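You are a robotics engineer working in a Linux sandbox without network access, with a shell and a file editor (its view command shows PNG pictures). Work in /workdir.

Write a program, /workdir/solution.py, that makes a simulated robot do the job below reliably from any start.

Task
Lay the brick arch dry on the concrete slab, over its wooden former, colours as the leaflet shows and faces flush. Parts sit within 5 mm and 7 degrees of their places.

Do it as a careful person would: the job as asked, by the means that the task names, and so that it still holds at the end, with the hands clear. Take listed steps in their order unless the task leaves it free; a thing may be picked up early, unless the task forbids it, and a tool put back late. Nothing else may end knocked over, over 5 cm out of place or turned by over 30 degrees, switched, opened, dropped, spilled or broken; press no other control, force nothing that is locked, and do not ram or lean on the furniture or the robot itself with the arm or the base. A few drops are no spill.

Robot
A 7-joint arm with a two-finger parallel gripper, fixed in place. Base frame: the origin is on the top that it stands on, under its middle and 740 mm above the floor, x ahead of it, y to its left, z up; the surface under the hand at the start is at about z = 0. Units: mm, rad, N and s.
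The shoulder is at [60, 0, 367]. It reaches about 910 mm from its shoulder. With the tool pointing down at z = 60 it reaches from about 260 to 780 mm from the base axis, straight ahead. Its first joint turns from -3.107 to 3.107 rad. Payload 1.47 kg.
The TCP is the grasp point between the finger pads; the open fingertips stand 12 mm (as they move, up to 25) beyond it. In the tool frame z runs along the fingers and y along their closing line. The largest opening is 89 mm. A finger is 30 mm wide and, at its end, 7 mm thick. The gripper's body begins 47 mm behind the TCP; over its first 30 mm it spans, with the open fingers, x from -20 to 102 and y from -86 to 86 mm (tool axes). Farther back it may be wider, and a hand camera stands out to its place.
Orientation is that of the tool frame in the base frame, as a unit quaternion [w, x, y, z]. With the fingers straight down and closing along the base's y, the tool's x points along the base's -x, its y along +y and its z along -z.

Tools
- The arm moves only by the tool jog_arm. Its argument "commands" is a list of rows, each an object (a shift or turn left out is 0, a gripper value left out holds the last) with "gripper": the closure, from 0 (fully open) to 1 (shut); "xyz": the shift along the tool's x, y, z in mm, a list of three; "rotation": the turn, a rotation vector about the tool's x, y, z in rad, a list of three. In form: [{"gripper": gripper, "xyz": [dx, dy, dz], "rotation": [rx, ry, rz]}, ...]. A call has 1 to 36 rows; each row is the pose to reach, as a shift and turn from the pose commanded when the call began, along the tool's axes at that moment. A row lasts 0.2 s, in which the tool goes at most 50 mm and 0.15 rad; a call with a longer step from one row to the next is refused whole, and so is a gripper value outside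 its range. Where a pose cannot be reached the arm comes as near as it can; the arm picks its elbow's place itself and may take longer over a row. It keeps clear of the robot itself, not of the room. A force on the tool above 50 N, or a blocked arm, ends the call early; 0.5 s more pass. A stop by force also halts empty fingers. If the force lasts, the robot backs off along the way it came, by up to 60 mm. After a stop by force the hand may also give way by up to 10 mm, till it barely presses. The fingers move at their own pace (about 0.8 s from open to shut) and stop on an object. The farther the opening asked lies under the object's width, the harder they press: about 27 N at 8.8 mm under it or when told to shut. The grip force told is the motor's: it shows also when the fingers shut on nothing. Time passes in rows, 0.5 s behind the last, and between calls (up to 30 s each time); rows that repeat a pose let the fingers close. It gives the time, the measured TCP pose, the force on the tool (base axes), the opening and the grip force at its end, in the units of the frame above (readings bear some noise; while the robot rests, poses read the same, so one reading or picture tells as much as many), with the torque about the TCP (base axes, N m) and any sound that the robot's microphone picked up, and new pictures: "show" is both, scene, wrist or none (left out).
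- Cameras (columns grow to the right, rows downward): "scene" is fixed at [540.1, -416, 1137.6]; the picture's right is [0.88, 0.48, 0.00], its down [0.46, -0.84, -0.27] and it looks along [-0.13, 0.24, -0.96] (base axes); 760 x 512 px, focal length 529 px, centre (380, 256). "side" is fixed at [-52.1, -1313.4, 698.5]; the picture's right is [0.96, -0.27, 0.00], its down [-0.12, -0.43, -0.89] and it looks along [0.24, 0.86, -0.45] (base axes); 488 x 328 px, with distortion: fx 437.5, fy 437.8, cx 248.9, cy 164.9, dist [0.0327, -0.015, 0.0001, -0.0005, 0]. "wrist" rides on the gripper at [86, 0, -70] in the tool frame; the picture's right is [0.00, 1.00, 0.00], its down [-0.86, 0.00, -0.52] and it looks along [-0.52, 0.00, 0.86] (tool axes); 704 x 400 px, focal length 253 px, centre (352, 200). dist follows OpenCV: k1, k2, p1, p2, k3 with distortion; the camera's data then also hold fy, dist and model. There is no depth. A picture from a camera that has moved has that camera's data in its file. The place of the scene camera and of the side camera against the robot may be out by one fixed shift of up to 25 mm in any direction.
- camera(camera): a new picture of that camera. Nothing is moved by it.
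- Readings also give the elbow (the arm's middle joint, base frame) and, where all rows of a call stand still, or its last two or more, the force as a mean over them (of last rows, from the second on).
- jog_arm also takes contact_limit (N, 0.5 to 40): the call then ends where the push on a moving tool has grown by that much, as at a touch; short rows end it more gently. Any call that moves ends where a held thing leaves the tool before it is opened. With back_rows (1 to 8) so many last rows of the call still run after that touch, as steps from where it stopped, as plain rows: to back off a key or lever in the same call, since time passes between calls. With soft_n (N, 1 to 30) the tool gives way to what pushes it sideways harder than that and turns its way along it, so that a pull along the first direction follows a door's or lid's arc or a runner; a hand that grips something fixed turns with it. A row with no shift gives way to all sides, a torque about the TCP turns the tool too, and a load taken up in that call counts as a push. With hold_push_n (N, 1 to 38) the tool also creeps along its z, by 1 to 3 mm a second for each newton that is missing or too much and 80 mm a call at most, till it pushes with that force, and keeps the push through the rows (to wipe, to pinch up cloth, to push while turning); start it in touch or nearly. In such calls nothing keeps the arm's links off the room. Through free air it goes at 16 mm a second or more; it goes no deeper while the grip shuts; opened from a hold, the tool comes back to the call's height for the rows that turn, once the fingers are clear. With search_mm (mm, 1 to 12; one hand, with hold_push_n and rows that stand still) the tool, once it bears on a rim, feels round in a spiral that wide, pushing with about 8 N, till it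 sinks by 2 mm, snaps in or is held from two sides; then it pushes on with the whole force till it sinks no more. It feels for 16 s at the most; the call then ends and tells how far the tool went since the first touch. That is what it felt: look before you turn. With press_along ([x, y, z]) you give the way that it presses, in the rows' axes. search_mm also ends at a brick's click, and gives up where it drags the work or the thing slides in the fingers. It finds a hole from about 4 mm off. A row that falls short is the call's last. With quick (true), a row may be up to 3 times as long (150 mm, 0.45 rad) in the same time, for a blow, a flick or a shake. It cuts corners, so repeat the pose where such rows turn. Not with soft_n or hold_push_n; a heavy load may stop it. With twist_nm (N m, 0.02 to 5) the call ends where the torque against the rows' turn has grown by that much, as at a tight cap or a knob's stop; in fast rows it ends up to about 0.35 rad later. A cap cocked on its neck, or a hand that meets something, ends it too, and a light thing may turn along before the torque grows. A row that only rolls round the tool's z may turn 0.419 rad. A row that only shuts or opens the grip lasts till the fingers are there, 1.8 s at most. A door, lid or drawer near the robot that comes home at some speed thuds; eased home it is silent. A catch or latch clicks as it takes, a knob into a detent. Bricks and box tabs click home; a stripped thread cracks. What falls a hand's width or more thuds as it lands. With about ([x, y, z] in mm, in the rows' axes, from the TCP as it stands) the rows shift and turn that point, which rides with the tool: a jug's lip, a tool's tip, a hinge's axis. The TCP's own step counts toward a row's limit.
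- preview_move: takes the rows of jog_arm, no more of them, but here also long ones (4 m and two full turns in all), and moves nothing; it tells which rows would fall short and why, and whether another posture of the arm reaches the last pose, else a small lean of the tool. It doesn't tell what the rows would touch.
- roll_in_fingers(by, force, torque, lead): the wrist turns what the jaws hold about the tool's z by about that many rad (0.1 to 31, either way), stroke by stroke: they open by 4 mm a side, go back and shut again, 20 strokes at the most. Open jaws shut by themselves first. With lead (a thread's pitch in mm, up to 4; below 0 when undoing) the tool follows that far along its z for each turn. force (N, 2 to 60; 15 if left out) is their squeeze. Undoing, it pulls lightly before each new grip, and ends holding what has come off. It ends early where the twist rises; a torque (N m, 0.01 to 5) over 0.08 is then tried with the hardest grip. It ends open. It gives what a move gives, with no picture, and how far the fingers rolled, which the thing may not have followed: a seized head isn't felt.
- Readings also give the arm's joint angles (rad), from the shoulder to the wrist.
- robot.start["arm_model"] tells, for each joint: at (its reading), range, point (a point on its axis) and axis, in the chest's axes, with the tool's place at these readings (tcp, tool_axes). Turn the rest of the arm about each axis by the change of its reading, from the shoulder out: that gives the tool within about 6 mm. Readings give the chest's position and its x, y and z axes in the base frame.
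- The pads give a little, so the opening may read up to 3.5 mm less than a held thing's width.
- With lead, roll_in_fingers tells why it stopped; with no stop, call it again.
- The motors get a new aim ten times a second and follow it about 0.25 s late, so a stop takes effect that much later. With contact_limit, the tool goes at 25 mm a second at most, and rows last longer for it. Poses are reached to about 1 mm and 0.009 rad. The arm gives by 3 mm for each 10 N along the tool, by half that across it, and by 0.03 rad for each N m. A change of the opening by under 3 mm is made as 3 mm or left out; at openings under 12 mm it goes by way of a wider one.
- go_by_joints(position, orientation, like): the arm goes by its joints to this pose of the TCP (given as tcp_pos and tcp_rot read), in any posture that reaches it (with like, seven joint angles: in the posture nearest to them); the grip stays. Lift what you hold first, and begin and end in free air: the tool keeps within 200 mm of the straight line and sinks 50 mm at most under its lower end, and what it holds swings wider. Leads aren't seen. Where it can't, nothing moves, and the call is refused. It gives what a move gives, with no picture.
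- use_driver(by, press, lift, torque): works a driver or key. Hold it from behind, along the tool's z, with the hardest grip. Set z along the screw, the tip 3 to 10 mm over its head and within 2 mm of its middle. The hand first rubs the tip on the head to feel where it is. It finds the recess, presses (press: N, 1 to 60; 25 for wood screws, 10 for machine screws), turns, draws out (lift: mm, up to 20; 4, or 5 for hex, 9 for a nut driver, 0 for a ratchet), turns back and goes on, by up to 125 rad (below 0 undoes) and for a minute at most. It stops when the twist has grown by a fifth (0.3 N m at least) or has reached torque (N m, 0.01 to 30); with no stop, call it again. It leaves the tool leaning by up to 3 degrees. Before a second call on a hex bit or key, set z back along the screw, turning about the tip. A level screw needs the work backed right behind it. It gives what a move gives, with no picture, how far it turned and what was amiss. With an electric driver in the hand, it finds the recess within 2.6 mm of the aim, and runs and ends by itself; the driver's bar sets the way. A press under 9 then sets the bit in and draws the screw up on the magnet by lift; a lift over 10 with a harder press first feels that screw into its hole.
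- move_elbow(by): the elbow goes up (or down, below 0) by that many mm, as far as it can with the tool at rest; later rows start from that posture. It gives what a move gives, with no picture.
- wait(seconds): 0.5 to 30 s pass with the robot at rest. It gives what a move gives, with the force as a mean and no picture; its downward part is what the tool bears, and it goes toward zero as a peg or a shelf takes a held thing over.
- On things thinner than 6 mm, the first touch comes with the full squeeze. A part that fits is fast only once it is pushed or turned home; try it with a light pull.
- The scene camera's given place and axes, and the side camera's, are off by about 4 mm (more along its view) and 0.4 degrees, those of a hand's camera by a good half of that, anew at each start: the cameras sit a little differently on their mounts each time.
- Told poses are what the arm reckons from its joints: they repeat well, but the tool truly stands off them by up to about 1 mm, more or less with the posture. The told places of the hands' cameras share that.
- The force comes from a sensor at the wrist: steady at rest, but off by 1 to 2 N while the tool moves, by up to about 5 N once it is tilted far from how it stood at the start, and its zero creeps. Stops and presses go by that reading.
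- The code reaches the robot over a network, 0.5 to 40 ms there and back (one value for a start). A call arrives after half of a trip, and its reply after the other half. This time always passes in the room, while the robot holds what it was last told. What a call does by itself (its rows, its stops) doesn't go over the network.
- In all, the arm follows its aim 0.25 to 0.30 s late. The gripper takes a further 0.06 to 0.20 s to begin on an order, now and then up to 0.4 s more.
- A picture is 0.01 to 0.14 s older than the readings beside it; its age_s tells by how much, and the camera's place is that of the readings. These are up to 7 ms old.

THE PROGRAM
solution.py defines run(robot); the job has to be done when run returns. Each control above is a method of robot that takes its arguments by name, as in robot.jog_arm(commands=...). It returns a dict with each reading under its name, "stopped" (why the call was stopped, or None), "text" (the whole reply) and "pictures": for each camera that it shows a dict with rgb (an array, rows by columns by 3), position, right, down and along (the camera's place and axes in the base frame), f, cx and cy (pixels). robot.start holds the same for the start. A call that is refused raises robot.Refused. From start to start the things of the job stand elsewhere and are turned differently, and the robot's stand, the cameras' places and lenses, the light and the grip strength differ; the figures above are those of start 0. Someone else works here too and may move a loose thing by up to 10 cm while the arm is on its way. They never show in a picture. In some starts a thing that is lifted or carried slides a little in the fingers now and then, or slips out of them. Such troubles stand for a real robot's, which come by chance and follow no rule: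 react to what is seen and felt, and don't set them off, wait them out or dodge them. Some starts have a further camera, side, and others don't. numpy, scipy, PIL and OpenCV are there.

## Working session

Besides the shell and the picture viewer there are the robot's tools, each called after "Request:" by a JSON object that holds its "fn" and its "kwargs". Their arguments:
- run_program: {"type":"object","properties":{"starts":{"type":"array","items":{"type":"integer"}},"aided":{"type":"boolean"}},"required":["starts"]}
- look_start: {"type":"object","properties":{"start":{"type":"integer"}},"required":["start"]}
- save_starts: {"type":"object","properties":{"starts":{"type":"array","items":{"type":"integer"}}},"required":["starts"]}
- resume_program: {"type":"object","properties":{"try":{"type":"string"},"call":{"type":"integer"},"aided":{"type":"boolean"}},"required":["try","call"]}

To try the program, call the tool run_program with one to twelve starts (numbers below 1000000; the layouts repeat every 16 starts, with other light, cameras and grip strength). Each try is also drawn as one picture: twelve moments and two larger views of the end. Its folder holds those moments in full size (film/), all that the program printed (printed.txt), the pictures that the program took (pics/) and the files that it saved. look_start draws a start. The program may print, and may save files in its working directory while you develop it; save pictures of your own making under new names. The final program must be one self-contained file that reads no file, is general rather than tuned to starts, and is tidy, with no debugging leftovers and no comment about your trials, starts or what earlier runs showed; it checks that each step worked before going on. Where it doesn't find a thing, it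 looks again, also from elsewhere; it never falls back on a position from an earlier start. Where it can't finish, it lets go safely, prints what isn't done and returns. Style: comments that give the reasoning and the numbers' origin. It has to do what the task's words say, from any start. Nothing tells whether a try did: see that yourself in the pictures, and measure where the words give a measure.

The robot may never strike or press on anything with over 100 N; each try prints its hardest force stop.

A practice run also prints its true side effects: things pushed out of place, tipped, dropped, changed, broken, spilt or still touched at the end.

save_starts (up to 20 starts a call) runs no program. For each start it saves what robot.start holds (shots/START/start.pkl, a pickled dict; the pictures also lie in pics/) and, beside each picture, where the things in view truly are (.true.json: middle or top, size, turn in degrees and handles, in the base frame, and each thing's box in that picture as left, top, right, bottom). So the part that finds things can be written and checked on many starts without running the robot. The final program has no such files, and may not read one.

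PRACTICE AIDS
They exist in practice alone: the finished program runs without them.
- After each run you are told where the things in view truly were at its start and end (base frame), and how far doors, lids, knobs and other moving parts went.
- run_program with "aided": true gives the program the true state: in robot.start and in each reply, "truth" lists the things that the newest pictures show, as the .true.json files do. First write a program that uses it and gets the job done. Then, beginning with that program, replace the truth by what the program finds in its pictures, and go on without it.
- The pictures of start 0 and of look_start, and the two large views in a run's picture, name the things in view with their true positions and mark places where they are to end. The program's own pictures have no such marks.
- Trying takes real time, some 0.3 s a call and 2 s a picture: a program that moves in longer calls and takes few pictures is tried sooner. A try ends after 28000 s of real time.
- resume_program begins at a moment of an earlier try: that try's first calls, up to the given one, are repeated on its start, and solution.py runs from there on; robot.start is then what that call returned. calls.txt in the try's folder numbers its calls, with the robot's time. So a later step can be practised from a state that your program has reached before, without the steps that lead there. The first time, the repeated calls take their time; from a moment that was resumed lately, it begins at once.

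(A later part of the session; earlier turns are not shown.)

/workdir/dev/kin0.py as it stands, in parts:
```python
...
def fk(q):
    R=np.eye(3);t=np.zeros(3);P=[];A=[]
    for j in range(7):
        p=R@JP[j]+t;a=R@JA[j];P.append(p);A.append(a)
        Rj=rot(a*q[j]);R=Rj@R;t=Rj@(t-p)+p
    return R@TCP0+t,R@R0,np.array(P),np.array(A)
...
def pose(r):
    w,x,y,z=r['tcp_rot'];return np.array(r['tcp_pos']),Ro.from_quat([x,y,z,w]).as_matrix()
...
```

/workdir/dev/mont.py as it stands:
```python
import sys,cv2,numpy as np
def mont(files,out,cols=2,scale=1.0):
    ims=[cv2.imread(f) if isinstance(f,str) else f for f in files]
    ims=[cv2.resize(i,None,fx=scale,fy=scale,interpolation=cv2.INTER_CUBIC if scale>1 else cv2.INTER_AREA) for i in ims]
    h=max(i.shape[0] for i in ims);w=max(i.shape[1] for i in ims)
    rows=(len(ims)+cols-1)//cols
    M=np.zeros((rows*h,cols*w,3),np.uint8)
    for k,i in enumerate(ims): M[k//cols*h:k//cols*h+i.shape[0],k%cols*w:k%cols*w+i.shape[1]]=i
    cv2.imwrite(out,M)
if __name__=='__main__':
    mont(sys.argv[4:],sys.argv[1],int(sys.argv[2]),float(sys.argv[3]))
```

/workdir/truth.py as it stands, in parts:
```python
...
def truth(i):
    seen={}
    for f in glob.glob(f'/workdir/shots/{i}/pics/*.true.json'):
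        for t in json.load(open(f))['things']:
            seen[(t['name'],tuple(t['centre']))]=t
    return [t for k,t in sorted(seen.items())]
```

View /workdir/v/a.png

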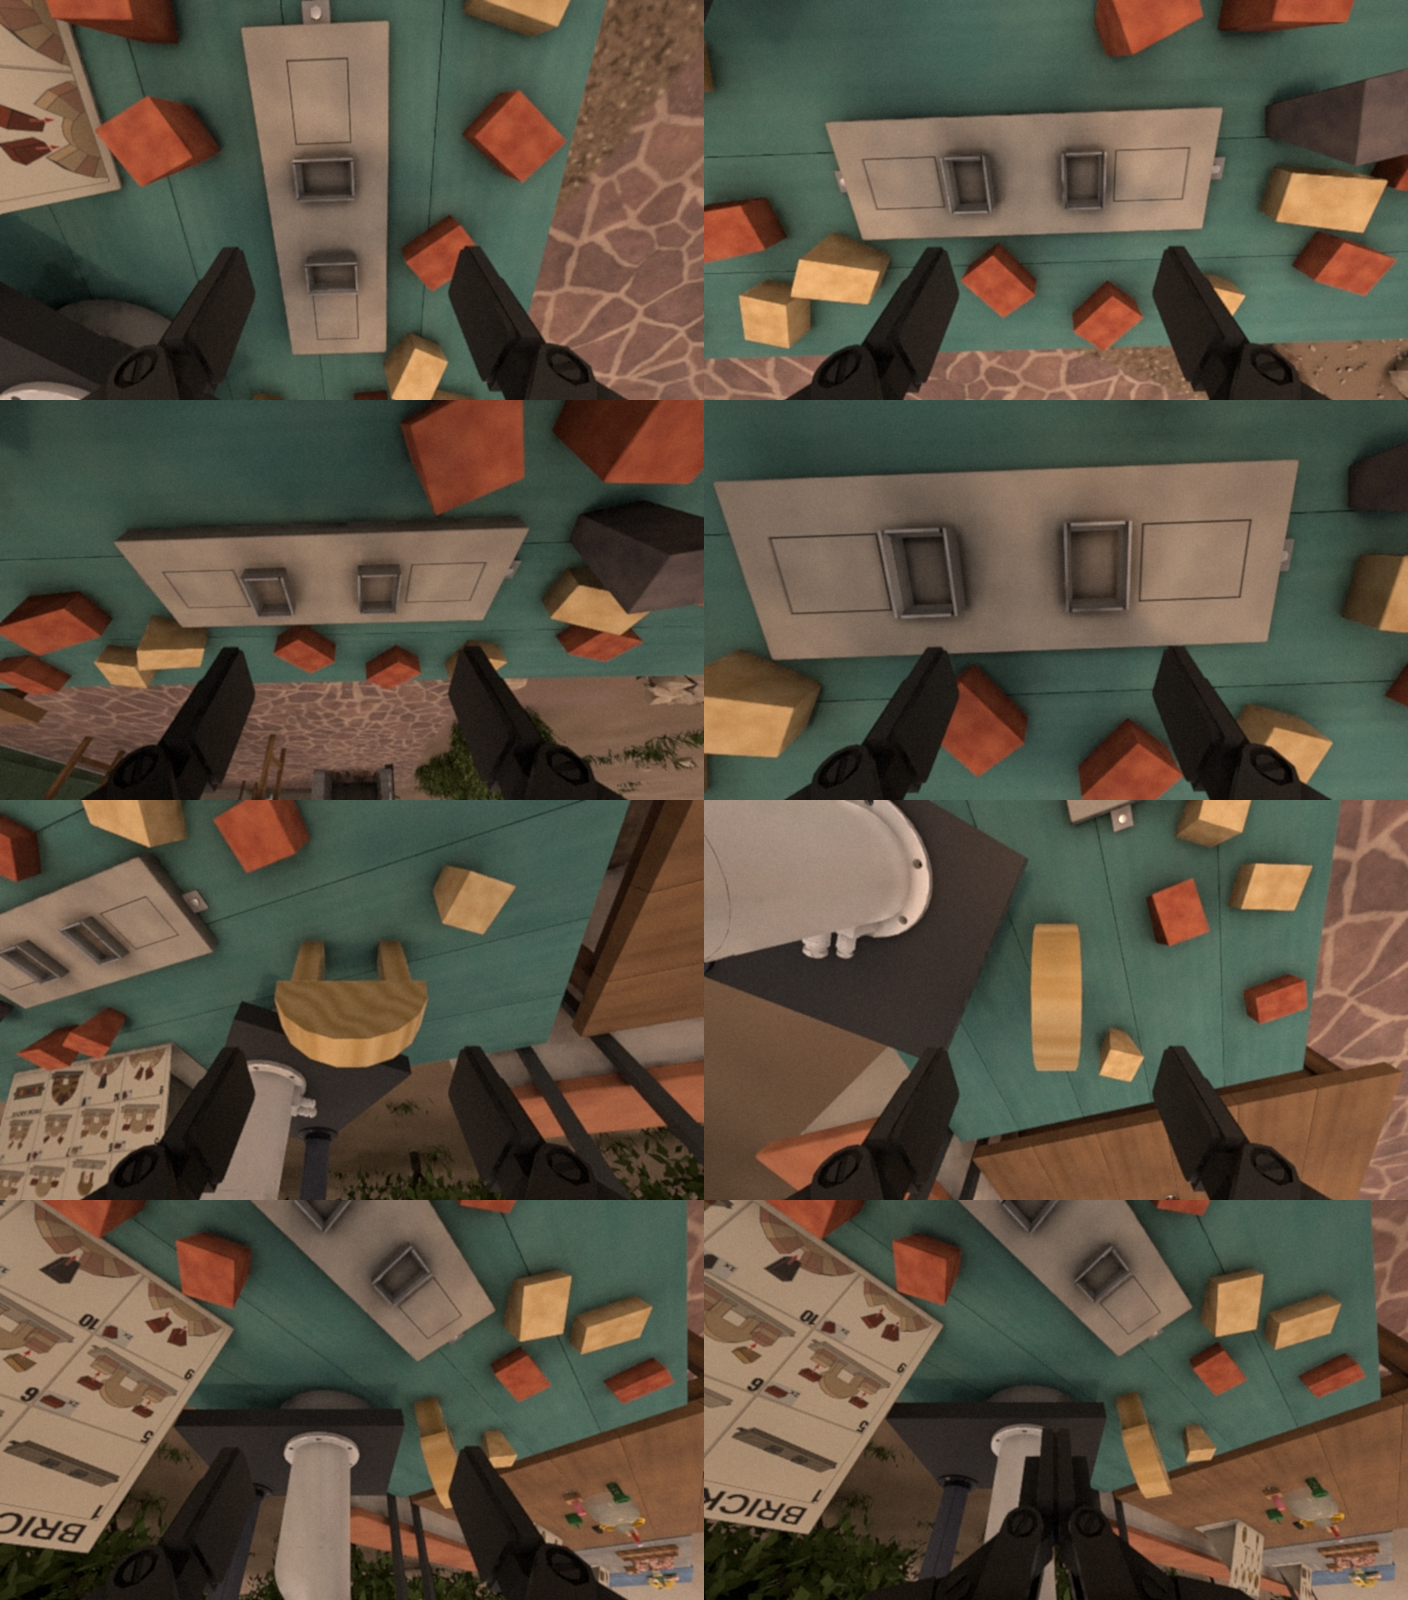

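View /workdir/v/b.png

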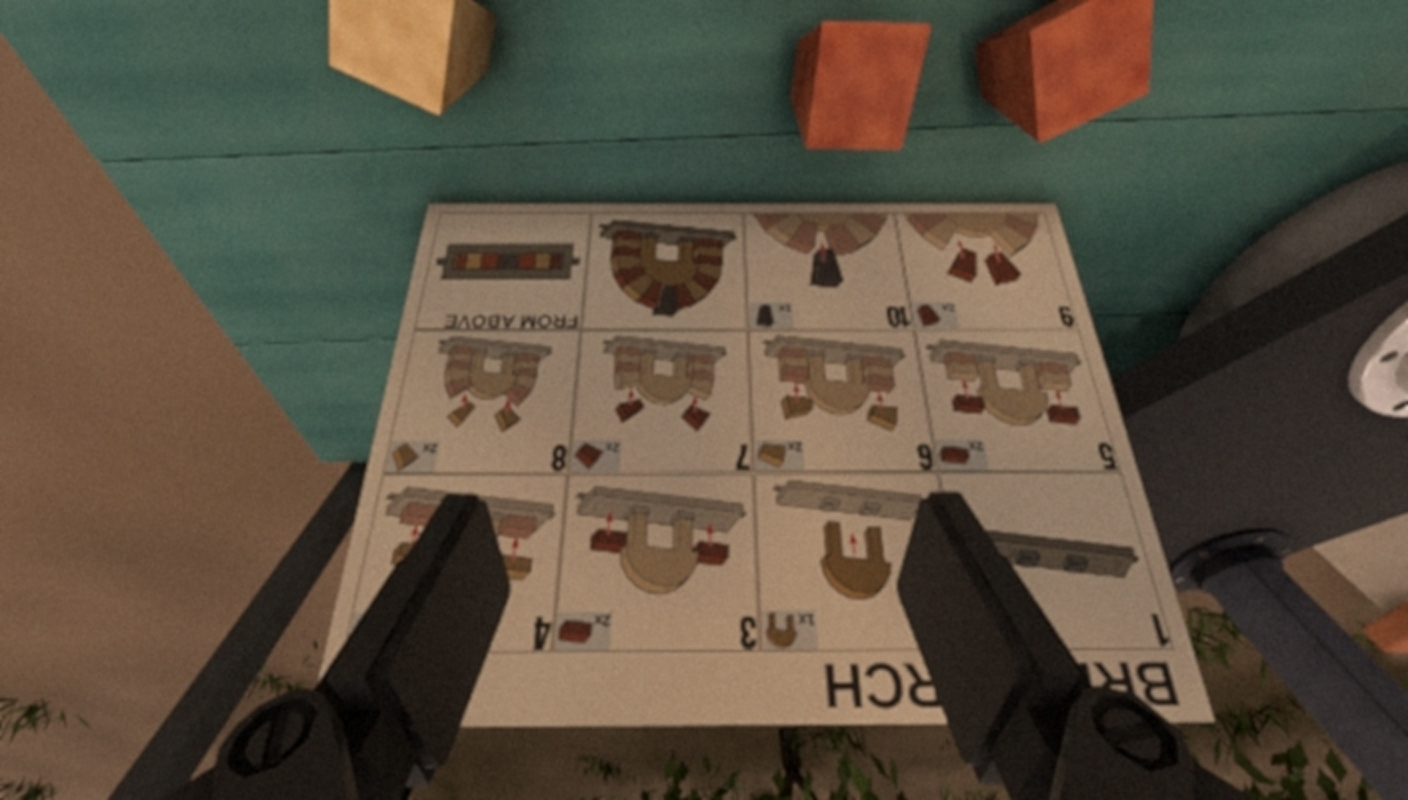

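```bash
cd /workdir; python3 - <<'E'
import cv2,numpy as np
P='runs/004_start0/pics/'
a=cv2.imread(P+'024_wrist.png')[100:240,160:460]; a=cv2.resize(a,None,fx=4.6,fy=4.6,interpolation=cv2.INTER_CUBIC)
b=cv2.imread(P+'034_wrist.png')[130:280,240:450]; b=cv2.resize(b,None,fx=3.3,fy=3.3,interpolation=cv2.INTER_CUBIC)
c=cv2.imread(P+'019_wrist.png')[110:260,220:430]; c=cv2.resize(c,None,fx=3.3,fy=3.3,interpolation=cv2.INTER_CUBIC)
d=np.hstack([b,c])[:,:a.shape[1]]
cv2.imwrite('v/a.png',np.clip(np.vstack([a,d])*1.3,0,255))
import pickle
from scipy.spatial.transform import Rotation as Ro
import sys; sys.path.insert(0,'dev')
from kin0 import *
for i in range(16):
    d=pickle.load(open(f'shots/{i}/start.pkl','rb')); p,R=pose(d); w=d['pictures']['wrist']
    m=d['arm_model']; R2=np.array(m['tool_axes']).T
    if i<5: print(R2.T@(w['position']-p),R2.T@w['along'], (fk(d['joint angles'])[0]-p).round(1))
E
```

```text
[ 85.99289  -0.15865 -70.50859] [-0.51811537 -0.00110355  0.85535197] [-0.2 -0.2  0.3]
[ 85.35085  -0.26183 -70.35987] [-0.5178018   0.00113982  0.85536333] [ 0.6 -0.  -0.1]
[ 86.25627  -0.21911 -70.43103] [-5.1528592e-01  7.5472000e-04  8.5698832e-01] [ 0.  -0.2 -0.1]
[ 85.67052   0.36728 -70.31444] [-5.1725655e-01 -2.5944000e-04  8.5588365e-01] [ 0.   0.2 -0. ]
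[ 8.508592e+01 -1.780000e-03 -7.041702e+01] [-5.1832856e-01  4.1253000e-04  8.5520419e-01] [ 0.   0.1 -0.1][ WARN:0@0.125] global loadsave.cpp:1063 imwrite_ Unsupported depth image for selected encoder is fallbacked to CV_8U.
```

View /workdir/v/a.png

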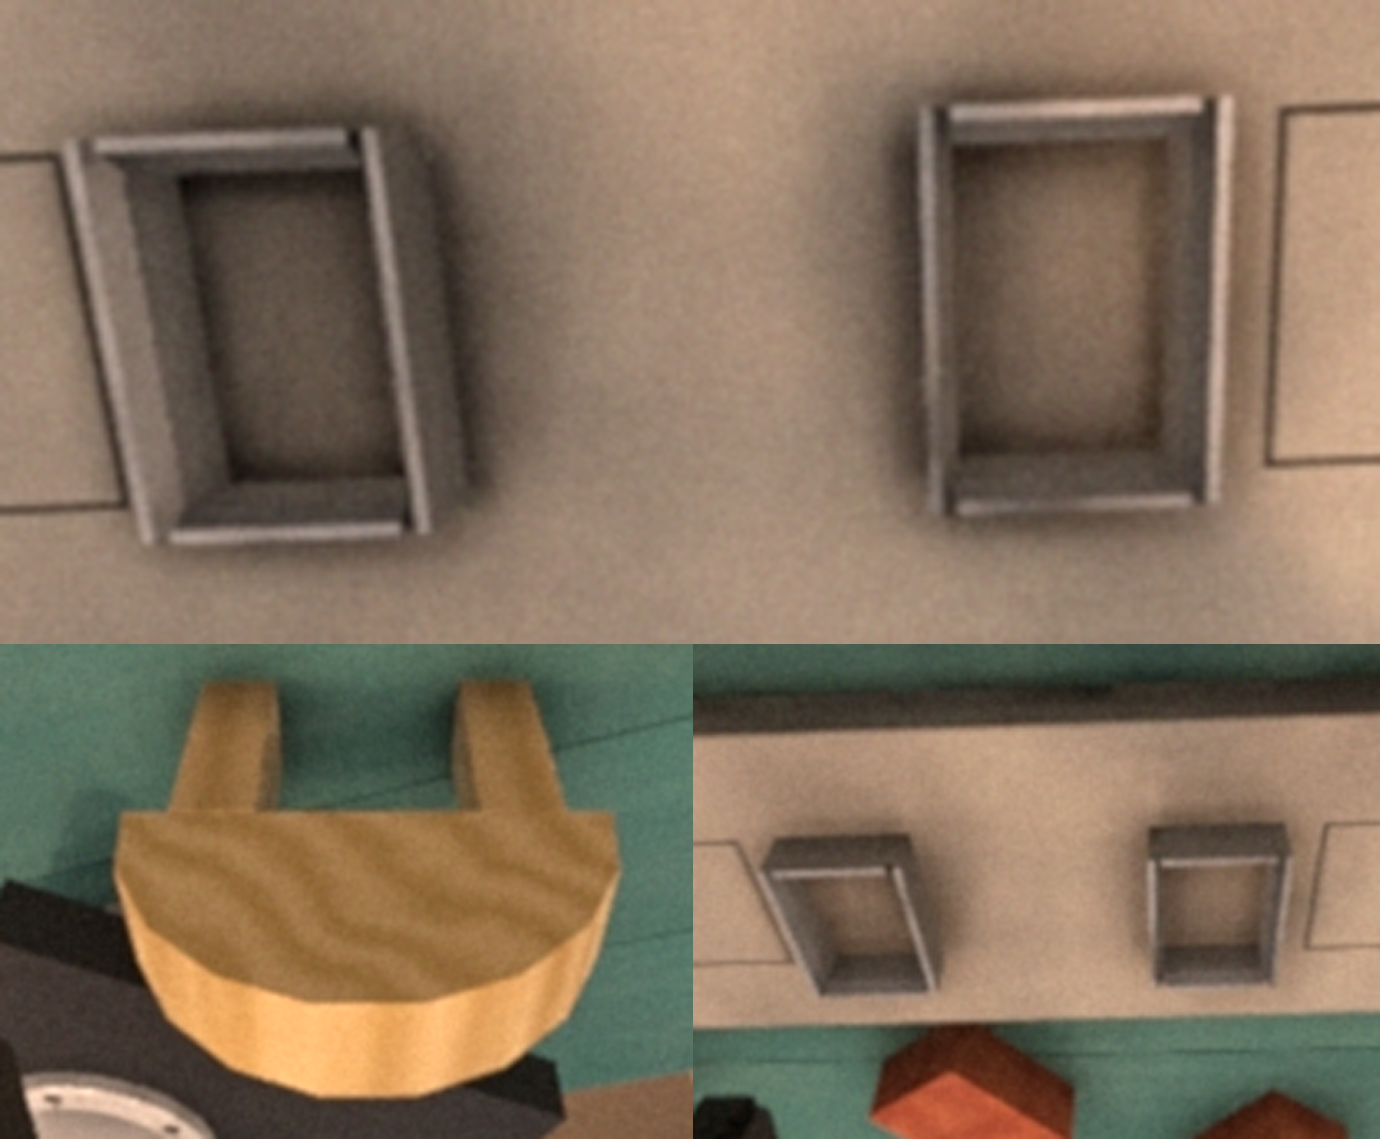

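```bash
mkdir -p /workdir/src; cd /workdir; cat > src/p0_head.py <<'E'
"""Lay a dry brick arch on the slab, over its wooden former.

Units are mm, rad and N. A pose is a 4 x 4 matrix, in the base frame unless said otherwise.
"""
import itertools

import cv2
import numpy as np
from scipy.spatial import ConvexHull
from scipy.spatial.transform import Rotation

DEG = np.pi / 180
X, Y, Z = np.eye(3)


# ---------------------------------------------------------------------------------------------
# Poses and solids
# ---------------------------------------------------------------------------------------------

def pose(position=(0, 0, 0), turn=(0, 0, 0)):
    """The pose with this origin and this rotation vector."""
    T = np.eye(4)
    T[:3, :3] = cv2.Rodrigues(np.array(turn, float))[0]
    T[:3, 3] = position
    return T


def frame(origin, x, y, z):
    T = np.eye(4)
    T[:3] = np.column_stack([x, y, z, origin])
    return T


def inverse(T):
    return frame(-T[:3, 3] @ T[:3, :3], *T[:3, :3])


def place(T, points):
    return np.asarray(points, float) @ T[:3, :3].T + T[:3, 3]


def shifted(T, shift):
    """T moved along the base's axes."""
    return pose(shift) @ T


def turn_of(T):
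    return Rotation.from_matrix(T[:3, :3]).as_rotvec()


def apart(A, B):
    """Distance and angle between two poses."""
    cosine = (np.sum(A[:3, :3] * B[:3, :3]) - 1) / 2
    return np.linalg.norm(A[:3, 3] - B[:3, 3]), np.arccos(np.clip(cosine, -1, 1))


def unit(v):
    return v / (np.linalg.norm(v, axis=-1, keepdims=True) + 1e-12)


class Prism:
    """A convex outline in x and z, drawn out along y from y0 to y1."""

    def __init__(self, outline, y0, y1):
        outline = np.array(outline, float)
        self.outline = outline = outline[ConvexHull(outline).vertices]
        n = len(outline)
        self.corners = np.array([(x, y, z) for y in (y0, y1) for x, z in outline])
        step = unit(np.roll(outline, -1, 0) - outline)
        self.normals = np.vstack([np.c_[step[:, 1], np.zeros(n), -step[:, 0]], -Y, Y])
        self.offsets = (self.corners @ self.normals.T).max(0)
        # Each edge: its two corners, then its two faces.
        self.edges = np.array([edge for i in range(n) for edge in (
            (i, (i + 1) % n, i, n), (n + (i + 1) % n, n + i, i, n + 1),
            (n + i, i, i, (i - 1) % n))])
        self.middle = self.corners.mean(0)
        self.radius = np.linalg.norm(self.corners - self.middle, axis=1).max()

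    def distance(self, points):
        """Distance from the nearest face's plane: below 0 inside, never above the true one."""
        return (points @ self.normals.T - self.offsets).max(-1)

    def hides(self, eye, points, grow):
        """Which points lie behind this solid, grown by so many mm, as seen from the eye."""
        room = self.offsets + grow - self.normals @ eye
        rate = (points - eye) @ self.normals.T
        at = room / np.where(abs(rate) < 1e-9, 1e-9, rate)
        enter = np.where(rate < -1e-9, at, 0).max(1)
        leave = np.where(rate >= -1e-9, at, 1).min(1)
        return np.maximum(enter, 0) < np.minimum(leave, 1)

    def skin(self, spacing):
        """Points on all faces, edges and corners."""
        def line(a, b):
            return np.linspace(a, b, int(np.ceil(np.linalg.norm(b - a) / spacing)) + 1)
        y0, y1 = self.corners[[0, -1], 1]
        rim = np.vstack([line(a, b)[:-1]
                         for a, b in zip(self.outline, np.roll(self.outline, -1, 0))])
        grid = np.array(list(itertools.product(*map(line, rim.min(0), rim.max(0)))))
        grid = grid[(grid @ self.normals[:-2, ::2].T - self.offsets[:-2]).max(1) < -1]
        return np.array([(x, y, z) for y in line(y0, y1) for x, z in rim]
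                        + [(x, y, z) for y in (y0, y1) for x, z in grid])


def box(x0, x1, y0, y1, z0, z1):
    return Prism([(x0, z0), (x1, z0), (x1, z1), (x0, z1)], y0, y1)
E
cat > dev/meas.py <<'E'
import sys,pickle
exec(open('/workdir/src/p0_head.py').read())
from scipy.optimize import least_squares
np.set_printoptions(precision=2,suppress=True,linewidth=150)
def cam(p): return frame(p['position'],p['right'],p['down'],p['along'])
def proj(C,f,P):
    c=place(inverse(C),P); return c[:,:2]/c[:,2:]*f+[351.5,199.5]
def samples(solids,T,C,lines=(),occl=()):
    eye=place(inverse(T),C[:3,3]); out=[]
    for k,s in enumerate(solids):
        front=s.normals@eye>s.offsets
        for e,(a,b,f,g) in enumerate(s.edges):
            if front[f] or front[g]:
                out+=[(k,e,t) for t in np.linspace(.1,.9,max(3,int(np.linalg.norm(s.corners[a]-s.corners[b])/4)))]
    for e in range(len(lines)): out+=[(-1,e,t) for t in np.linspace(.1,.9,12)]
    P,D=pts(solids,lines,out)
    ok=np.ones(len(P),bool)
    for s in solids: ok&=~s.hides(eye,P,-.2)
    for s in occl: ok&=~s.hides(eye,P,1)
    for k,s in enumerate(solids):
        for j,s2 in enumerate(solids):
            if j!=k: ok&=~((np.array([o[0] for o in out])==k)&(s2.distance(P)<.1))
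    return [o for o,v in zip(out,ok) if v]
def pts(solids,lines,S):
    A=np.array([lines[e][0] if k<0 else solids[k].corners[solids[k].edges[e,0]] for k,e,t in S],float)
    B=np.array([lines[e][1] if k<0 else solids[k].corners[solids[k].edges[e,1]] for k,e,t in S],float)
    t=np.array([s[2] for s in S])[:,None]
    return A+(B-A)*t,unit(B-A)
def measure(img,uv,n,ridge,sig):
    s=np.arange(-3*sig-2,3*sig+2.01,.5); t=np.c_[-n[:,1],n[:,0]]
    prof=0
    for o in(-1.5,0,1.5):
        m=(uv[:,None]+n[:,None]*s[None,:,None]+t[:,None]*o).astype(np.float32)
        prof=prof+cv2.remap(img,m[...,0],m[...,1],cv2.INTER_CUBIC,borderMode=cv2.BORDER_REPLICATE)/3
    g=np.linalg.norm(prof[:,4:]-prof[:,:-4],axis=2)
    g1=np.linalg.norm(prof[:,3:-1]-prof[:,1:-3],axis=2)
    r=(prof[:,4:]+prof[:,:-4]-2*prof[:,2:-2]).sum(2).clip(0)
    g=np.where(ridge[:,None],r,g); s=s[2:-2]
    peak=np.zeros_like(g,bool); peak[:,1:-1]=(g[:,1:-1]>=g[:,2:])&(g[:,1:-1]>g[:,:-2])
    i=(g*peak*np.exp(-s**2/2/sig**2)).argmax(1).clip(1,len(s)-2); k=np.arange(len(i))
    a,b,c=g[k,i-1],g[k,i],g[k,i+1]
    d=s[i]+.5*np.clip(.5*(a-c)/np.minimum(a-2*b+c,-1e-6),-1,1)
    return d,b
FING=[box(-17,17,42,90,-60,15),box(-17,17,-90,-42,-60,15)]
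MOUNT=frame([86,0,-70.4],Y,[-.8553,0,-.5182],[-.5182,0,.8553])
def fit(pics,build,x0,prior,sigs=(4,3,2,1.5,1,1),draw=None):
    x=np.array(x0,float); x00=x.copy()
    for sig in sigs:
        obs=[]; items,fix,f=build(x)
        for vi,p in enumerate(pics):
            C=cam(p)@fix; img=p['rgb'].astype(np.float32); tool=cam(p)@inverse(MOUNT)
            for k,(sol,T,lines,occl) in enumerate(items):
                S=samples(sol,T,C,lines,occl)
                if not S: continue
                P,D=pts(sol,lines,S); W=place(T,P)
                uv=proj(C,f,W); n=unit(proj(C,f,W+D@T[:3,:3].T)-uv)[:,::-1]*[1,-1]
                ok=(uv>6).all(1)&(uv<[698,394]).all(1)&(place(inverse(C),W)[:,2]>20)
                for s in FING: ok&=~s.hides(place(inverse(tool),C[:3,3]),place(inverse(tool),W),0)
                for j,(sol2,T2,_,_) in enumerate(items):
                    if j!=k:
                        for s in sol2: ok&=~s.hides(place(inverse(T2),C[:3,3]),place(inverse(T2),W),1)
                if not ok.any(): continue
                S=[s for s,o in zip(S,ok) if o]; uv=uv[ok];n=n[ok]
                d,g=measure(img,uv,n,np.array([s[0]<0 for s in S]),sig)
                obs.append((vi,k,S,uv+n*d[:,None],n,np.clip((g-5)/25,0,1)))
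        def res(x,full=False):
            items,fix,f=build(x); r=[]
            for vi,k,S,m,n,w in obs:
                sol,T,lines,_=items[k]
                r.append(((proj(cam(pics[vi])@fix,f,place(T,pts(sol,lines,S)[0]))-m)*n).sum(1)*w)
            return r if full else np.concatenate(r+[(x-x00)/np.array(prior)])
        x=least_squares(res,x,loss='cauchy',f_scale=max(.4,sig/3),x_scale='jac',max_nfev=8).x
    r=np.concatenate(res(x,True)); print('n',len(r),'mad',np.median(abs(r)).round(3))
    if draw:
        items,fix,f=build(x); ims=[cv2.resize(p['rgb'][...,::-1],None,fx=2,fy=2,interpolation=cv2.INTER_CUBIC) for p in pics]
        for vi,k,S,m,n,w in obs:
            sol,T,lines,_=items[k]
            for u in proj(cam(pics[vi])@fix,f,place(T,pts(sol,lines,S)[0])): cv2.circle(ims[vi],tuple(int(round(v)) for v in u*2+.5),1,(0,255,255),-1)
        for i,im in enumerate(ims): cv2.imwrite(f'{draw}{i}.png',im)
    return x
def back(p,u,v,z,fix=np.eye(4)):
    C=cam(p)@fix; d=C[:3,:3]@np.array([(u-351.5)/p['f'],(v-199.5)/p['f'],1]); return C[:3,3]+d*(z-C[2,3])/d[2]
def tri(obs,fix=np.eye(4)):
    A=0;b=0
    for p,u,v in obs:
        C=cam(p)@fix; d=unit(C[:3,:3]@np.array([(u-351.5)/p['f'],(v-199.5)/p['f'],1])); M=np.eye(3)-np.outer(d,d); A=A+M;b=b+M@C[:3,3]
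    return np.linalg.solve(A,b)
def load(run,n):
    import json
    p=json.load(open(f'/workdir/runs/{run}/pics/{n}.json')); p['rgb']=cv2.imread(f'/workdir/runs/{run}/pics/{n}.png')[...,::-1].copy(); return p
E
cat > dev/m1.py <<'E'
exec(open('/workdir/dev/meas.py').read())
L=lambda n:load('004_start0',f'{n:03d}_wrist')
A,B,D=L(9),L(11),L(24)
c=[tri([(B,123,122),(A,293,353),(D,11,82)]),tri([(B,518,108),(A,243,28),(D,594,60)]),tri([(B,499,228),(A,388,21),(D,563,241)]),tri([(B,157,239),(A,386,351),(D,69,259)])]
c=np.array(c);print(c,c.mean(0),np.linalg.norm(c-np.roll(c,1,0),axis=1),np.degrees(np.arctan2(*(c[1]-c[0])[1::-1])))
m=c.mean(0);yaw=np.arctan2(*(c[1]-c[0])[1::-1]);T=pose(m,Z*yaw)
for u,v in [(66,137),(439,123),(547,119),(537,197),(436,200)]: print(place(inverse(T),back(D,u,v,m[2])))
E
python3 dev/m1.py
```

```text
[[ 195.   -152.59   24.14]
 [ 449.14  102.28   21.84]
 [ 533.38   18.15   24.24]
 [ 276.48 -242.67   20.56]] [363.5  -68.71  22.7 ] [121.51 359.94 119.08 366.12] 45.08197995548734
[-157.58   26.35    0.  ]
[87.08 26.59  0.  ]
[157.27  26.62   0.  ]
[158.25 -25.63   0.  ]
[ 87.52 -25.24   0.  ]
```

```bash
cd /workdir; cat > dev/m1.py <<'E'
exec(open('/workdir/dev/meas.py').read())
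sys.path.insert(0,'/workdir'); from truth import truth
L=lambda n:load('004_start0',f'{n:03d}_wrist')
pics=[L(n) for n in (9,11,14,16,19,21,24,27)]
def rect(x0,x1,y,z): 
    c=[(x0,-y,z),(x1,-y,z),(x1,y,z),(x0,y,z)]; return [(c[i],c[(i+1)%4]) for i in range(4)]
def wedge(w0,h): 
    w1=w0+2*h*np.tan(10*DEG); return Prism([(-w0/2,-h/2),(w0/2,-h/2),(w1/2,h/2),(-w1/2,h/2)],-25,25)
def bricks():
    out=[]
    for t in truth(0):
        n=t['name']
        if 'former' in n: continue
        s=box(-34,34,-25,25,-15,15) if 'straight' in n else wedge(30,84 if 'key' in n else 66)
        T=pose(t['centre'],Z*t['yaw']*DEG)@pose(turn=Y*t['tilt']*DEG)
        out.append((s,T))
    return out
BR=bricks()
def build(x):
    fix=pose(x[0:3],x[3:6]/1000); T=pose(x[7:10],Z*x[10]*DEG)
    a,b,h,x0,x1,y=x[11:17]
    occ=[box(s*54-24,s*54+24,-32,32,0,22) for s in(-1,1)]
    items=[([box(-a,a,-b,b,-h,0)],T,rect(x0,x1,y,0)+rect(-x1,-x0,y,0),occ)]
    if len(x)>17: items+=[([s],pose([0,0,x[17]])@T,[],[]) for s,T in BR]
    return items,fix,x[6]
x0=[0,0,0,0,0,0,252.9,363.5,-68.7,21,45,180,60,20,86,156,26]
pr=[3,3,3,5,5,5,2]+[50]*10
x=fit(pics,build,x0,pr)
print(x)
x=fit(pics,build,list(x)+[0],pr+[3],sigs=(2,1.5,1),draw='/workdir/v/m')
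print(x); np.save('/workdir/dev/x.npy',x)
E
time python3 dev/m1.py; python3 dev/mont.py v/a.png 1 1 v/m4.png v/m6.png
```

```text
n 2681 mad 0.156
[ -0.15   0.25   3.27   2.75   2.75   1.99 250.63 363.74 -68.17  21.86  45.06 181.34  60.46  20.27  86.42 156.38  25.63]
n 7196 mad 0.296
[ -0.07   0.47   2.9    3.53   2.37   1.04 252.8  364.01 -68.13  21.78  45.11 180.16  60.07  20.08  85.85 155.29  25.46   0.5 ]
real	0m7.791s
user	0m11.237s
sys	0m0.146s
```

View /workdir/v/a.png

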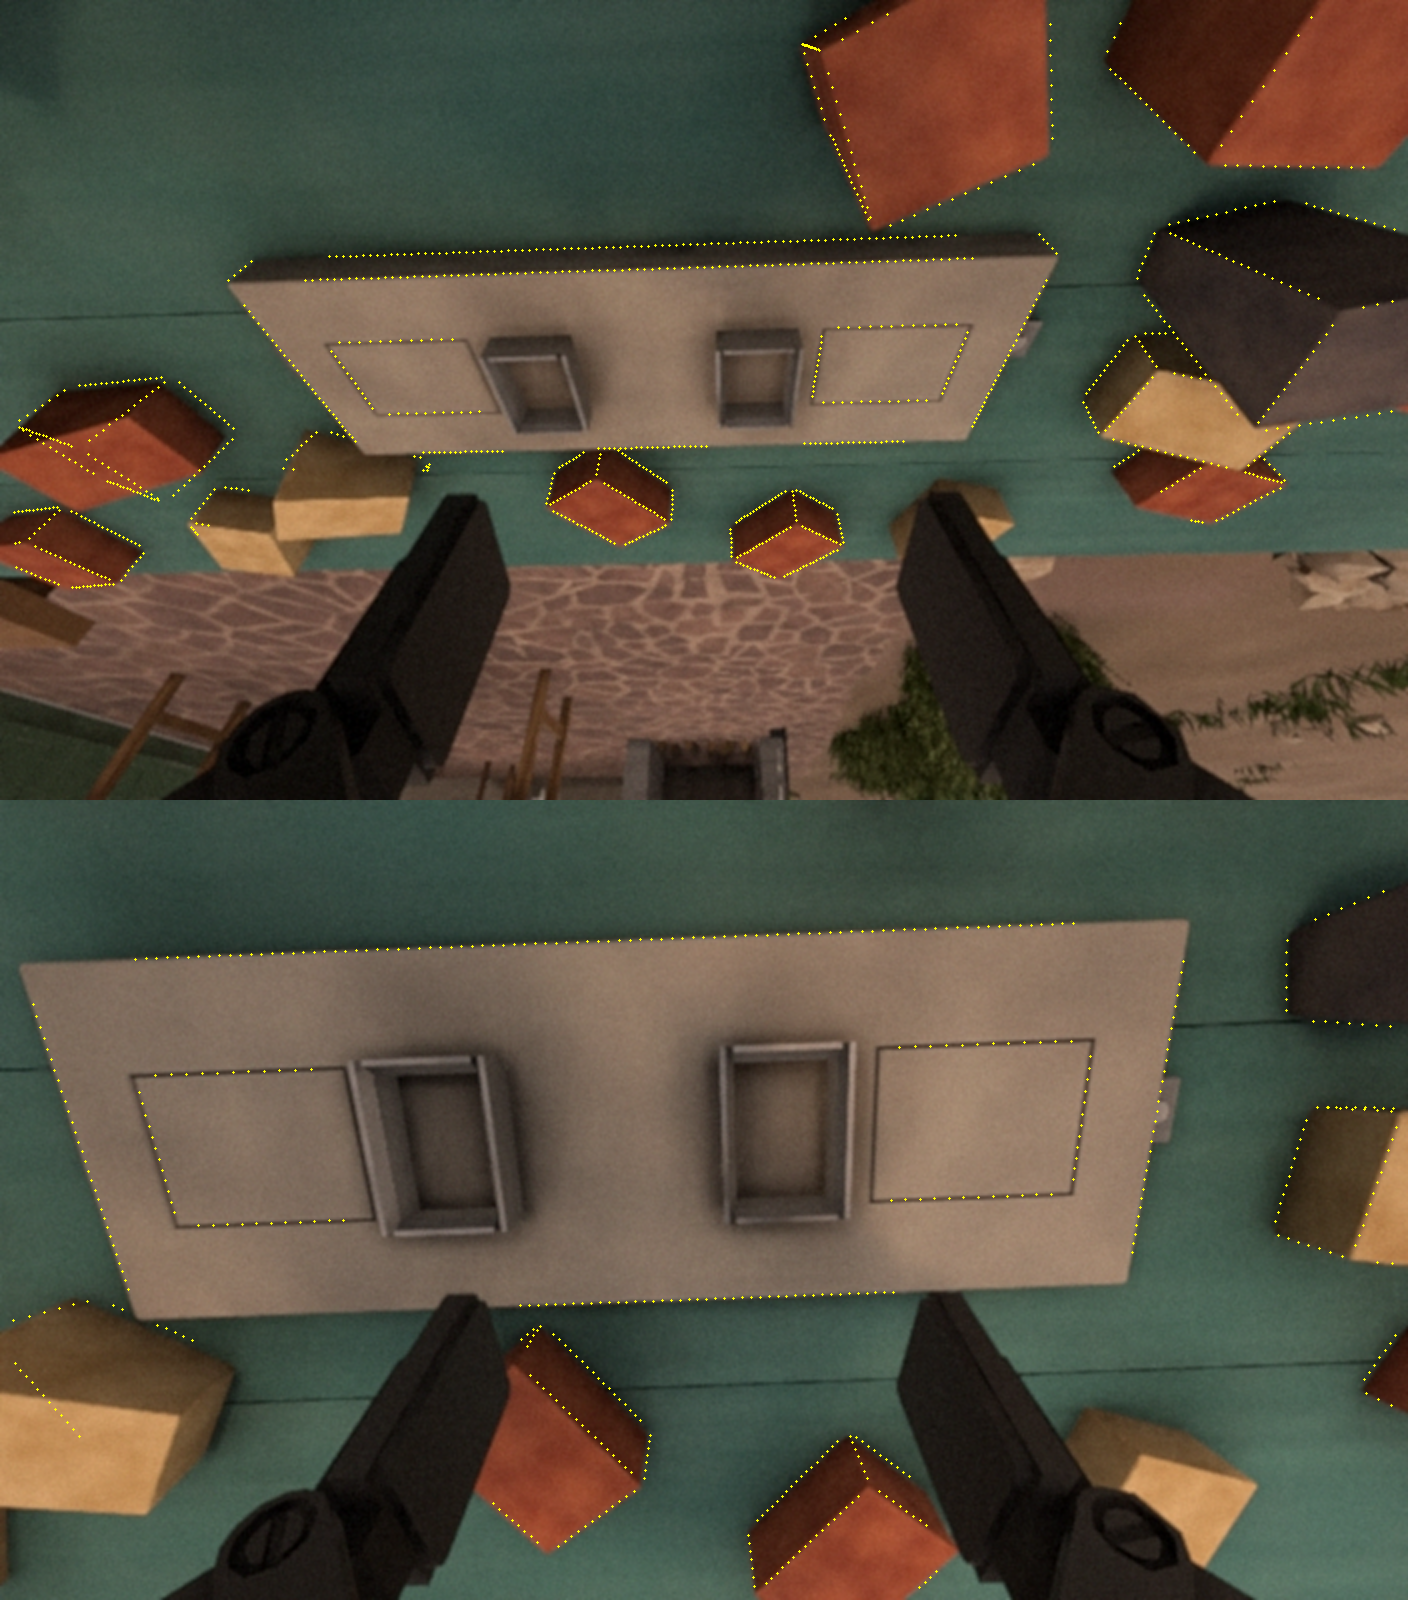

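```bash
cd /workdir; cat > dev/m2.py <<'E'
exec(open('/workdir/dev/meas.py').read())
sys.path.insert(0,'/workdir'); from truth import truth
L=lambda n:load('004_start0',f'{n:03d}_wrist')
pics=[L(n) for n in (9,11,14,16,19,21,24,27,31,34,37,39)]
def rect(x0,x1,y,z): 
    c=[(x0,-y,z),(x1,-y,z),(x1,y,z),(x0,y,z)]; return [(c[i],c[(i+1)%4]) for i in range(4)]
def wedge(w0,w1,h,d=25): 
    return Prism([(-w0/2,-h/2),(w0/2,-h/2),(w1/2,h/2),(-w1/2,h/2)],-d,d)
TR=[t for t in truth(0) if 'former' not in t['name'] and t['tilt']==0]
def former(Rv,zc,zb,l0,l1,d,d2):
    a=np.arange(10)*20*DEG
    o=np.c_[Rv*np.cos(a),zc+Rv*np.sin(a)]; o[[0,-1],1]=zb
    return [Prism(o,-d,d),box(l0,l1,-d2,d2,0,zb),box(-l1,-l0,-d2,d2,0,zb)]
def build(x):
    fix=pose(x[0:3],x[3:6]/1000); T=pose(x[7:10],Z*x[10]*DEG)
    a,b,h,x0,x1,y=x[11:17]
    occ=[box(s*54-24,s*54+24,-32,32,0,22) for s in(-1,1)]
    items=[([box(-a,a,-b,b,-h,0)],T,rect(x0,x1,y,0)+rect(-x1,-x0,y,0),occ)]
    S=box(-x[17]/2,x[17]/2,-x[18]/2,x[18]/2,-x[19]/2,x[19]/2); W=wedge(*x[20:23],x[18]/2);K=wedge(x[20],*x[23:25],x[18]/2)
    for t in TR:
        n=t['name']
        items.append(([S if 'straight' in n else K if 'key' in n else W],pose(t['centre'],Z*t['yaw']*DEG),[],[]))
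    items.append((former(*x[25:32]),pose([x[32],x[33],0],Z*x[34]*DEG),[],[]))
    return items,fix,x[6]
x0=[0,0.4,2,3,2.4,1,252.9,364,-68.1,20,45.1,180,60,20,86,155,25.5, 68,50,30, 30,53.3,66,59.6,84, 85,91,91,38,68,22,22, 22,-223,28]
pr=[3,3,3,5,5,5,.01,50,50,.01]+[50]*25
x=fit(pics,build,x0,pr,sigs=(2,1.5,1,1),draw='/workdir/v/m')
print(x[:17]);print(x[17:25]);print(x[25:]); np.save('/workdir/dev/x.npy',x)
E
time python3 dev/m2.py; python3 dev/mont.py v/a.png 1 1 v/m9.png v/m11.png
```

```text
n 8395 mad 0.271
[  0.21   0.21   3.67   3.43   1.26   1.95 252.9  364.11 -68.01  21.42  45.04 179.6   59.97  20.    85.67 154.84  25.42]
[67.2  50.07 29.14 29.6  53.01 64.05 57.34 83.16]
[  86.14   89.85   89.97   38.75   68.92   22.11   22.65   21.58 -223.62   27.8 ]
real	0m13.503s
user	0m15.643s
sys	0m0.205s
```

View /workdir/v/a.png

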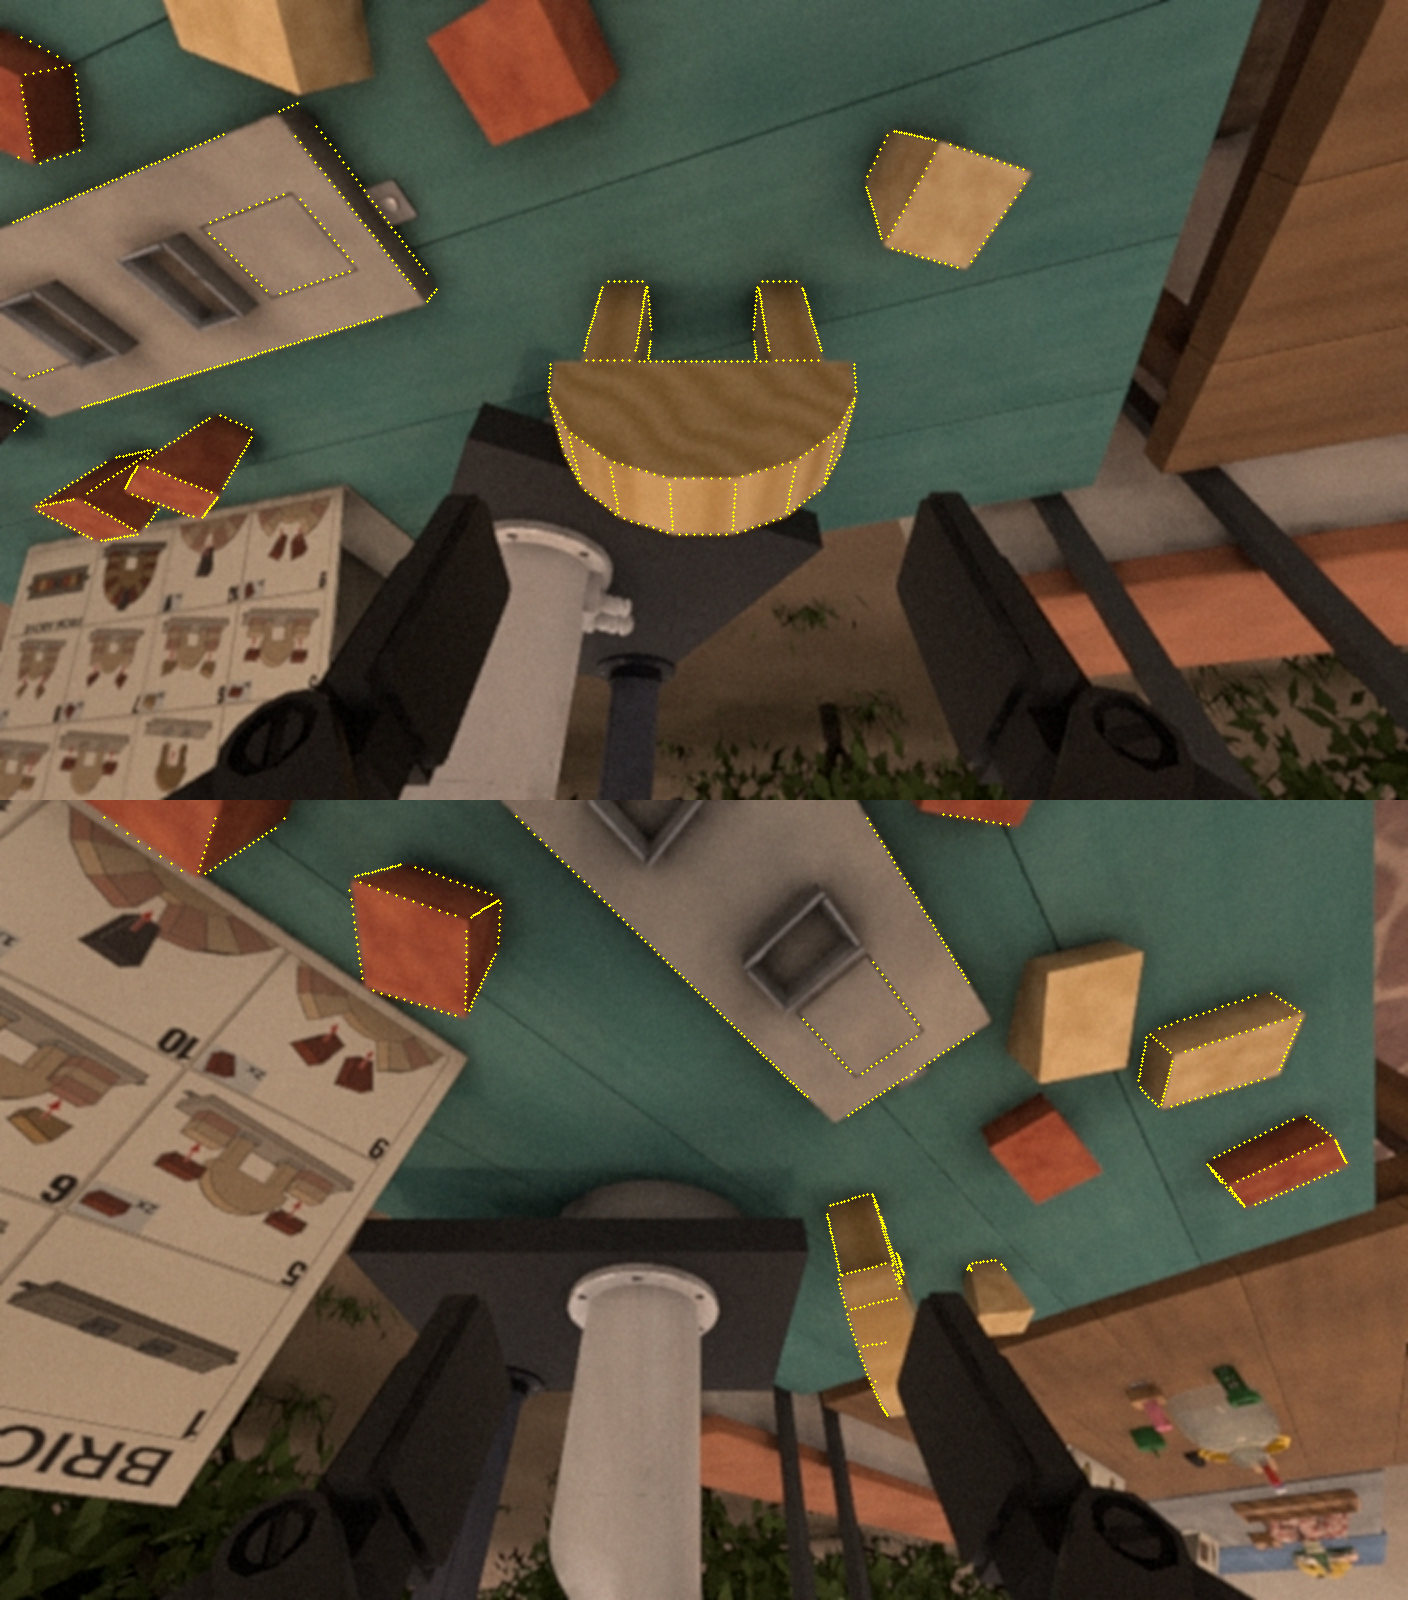

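```bash
cd /workdir; cat > dev/m3.py <<'E'
exec(open('/workdir/dev/meas.py').read())
L=lambda n:load('004_start0',f'{n:03d}_wrist')
x=np.load('/workdir/dev/x.npy'); FIX=pose(x[0:3],x[3:6]/1000); SL=pose(x[7:10],Z*x[10]*DEG)
a,b,c,d=L(31),L(34),L(39),L(37)
print('leaf bl',tri([(a,528,102),(b,172,244),(c,233,129)],FIX))
print('leaf tl',tri([(a,607,361),(c,89,352)],FIX))
print('leaf br',tri([(a,215,102),(b,15,273)],FIX))
print('plate',tri([(c,403,225),(b,228,232),(d,323,59)],FIX),tri([(c,402,210),(b,242,202)],FIX),tri([(b,411,273),(c,387,295)],FIX), back(c,175,225,100,FIX))
print('pole',back(b,318,334,105,FIX),back(a,616,280,105,FIX))
pics=[L(n) for n in (2,7,9,14,16,31,34,37,39,27)]
def build(x):
    T=pose([x[6],x[7],0],Z*x[8]*DEG)@pose([0,0,x[9]],X*x[10]*DEG)
    return [([box(x[0],x[1],x[2],x[3],x[4],x[5])],np.eye(4),[],[box(0,120,-60,60,100,400)]),([box(0,x[11],0,x[12],-3,0)],T,[],[])],FIX,252.9
bl=tri([(a,528,102),(b,172,244),(c,233,129)],FIX);br=tri([(a,215,102),(b,15,273)],FIX);tl=tri([(a,607,361),(c,89,352)],FIX)
x0=[-160,140,-150,150,70,100,bl[0],bl[1],np.degrees(np.arctan2(*(br-bl)[1::-1])),bl[2],np.degrees(np.arcsin(unit(tl-bl)[2])),np.linalg.norm(br-bl),np.linalg.norm(tl-bl)]
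print(np.array(x0))
x=fit(pics,build,x0,[50]*13,sigs=(8,6,4,2,1),draw='/workdir/v/m');print(x)
# sockets
D=L(24);E=L(19);F=L(27)
for u,v,u2,v2 in [(160+922/4.6,100+108/4.6,220+(1152-693)/3.3,110+(862-644)/3.3),(160+1233/4.6,100+97/4.6,220+(1290-693)/3.3,110+(857-644)/3.3),(160+1218/4.6,100+502/4.6,220+(1276-693)/3.3,110+(985-644)/3.3),(160+65/4.6,100+143/4.6,220+(765-693)/3.3,110+(873-644)/3.3)]:
    print(place(inverse(SL),tri([(D,u-.5,v-.5),(E,u2-.5,v2-.5)],FIX)))
for u,v in[(178,178),(232,480),(955,150),(958,458),(1165,448)]: print(place(inverse(SL),back(D,160+u/4.6-.5,100+v/4.6-.5,SL[2,3],FIX)))
print('tab',[place(inverse(SL),back(b,u,v,2,FIX)) for u,v in[(183,94),(198,89),(208,108)]])
E
time python3 dev/m3.py; python3 dev/mont.py v/a.png 2 .5 v/m0.png v/m1.png v/m5.png v/m6.png v/m7.png v/m8.png
```

```text
leaf bl [240.86 118.12   5.97]
leaf tl [136.05 228.74 263.89]
leaf br [548.42 403.36   4.48]
plate [ 138.64 -127.9   110.4 ] [ 136.28 -131.16   70.87] [-132.37 -133.49  102.06] [139.25 210.81 100.  ]
pole [-98.4  158.43 105.  ] [-97.58 165.85 105.  ]
[-160.    140.   -150.    150.     70.    100.    240.86  118.12   42.84    5.97   59.42  419.48  299.57]
n 2349 mad 0.118
[-136.02  137.38 -130.23  141.87   67.19  100.23  242.15  116.8    42.89    5.65   59.39  420.81  300.46]
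[34.9  26.85 17.02]
[73.25 26.83 16.71]
[ 73.87 -26.54  15.66]
[-72.48  26.53  17.23]
[-70.22  22.01   0.  ]
[-70.12 -22.13   0.  ]
[39.54 21.89  0.  ]
[ 39.03 -22.82   0.  ]
[ 70.11 -22.44   0.  ]
tab [array([-182.1 ,  -10.96,  -19.42]), array([-203.61,  -10.5 ,  -19.42]), array([-199.77,   12.7 ,  -19.42])]
real	0m3.028s
user	0m4.329s
sys	0m0.150s
```

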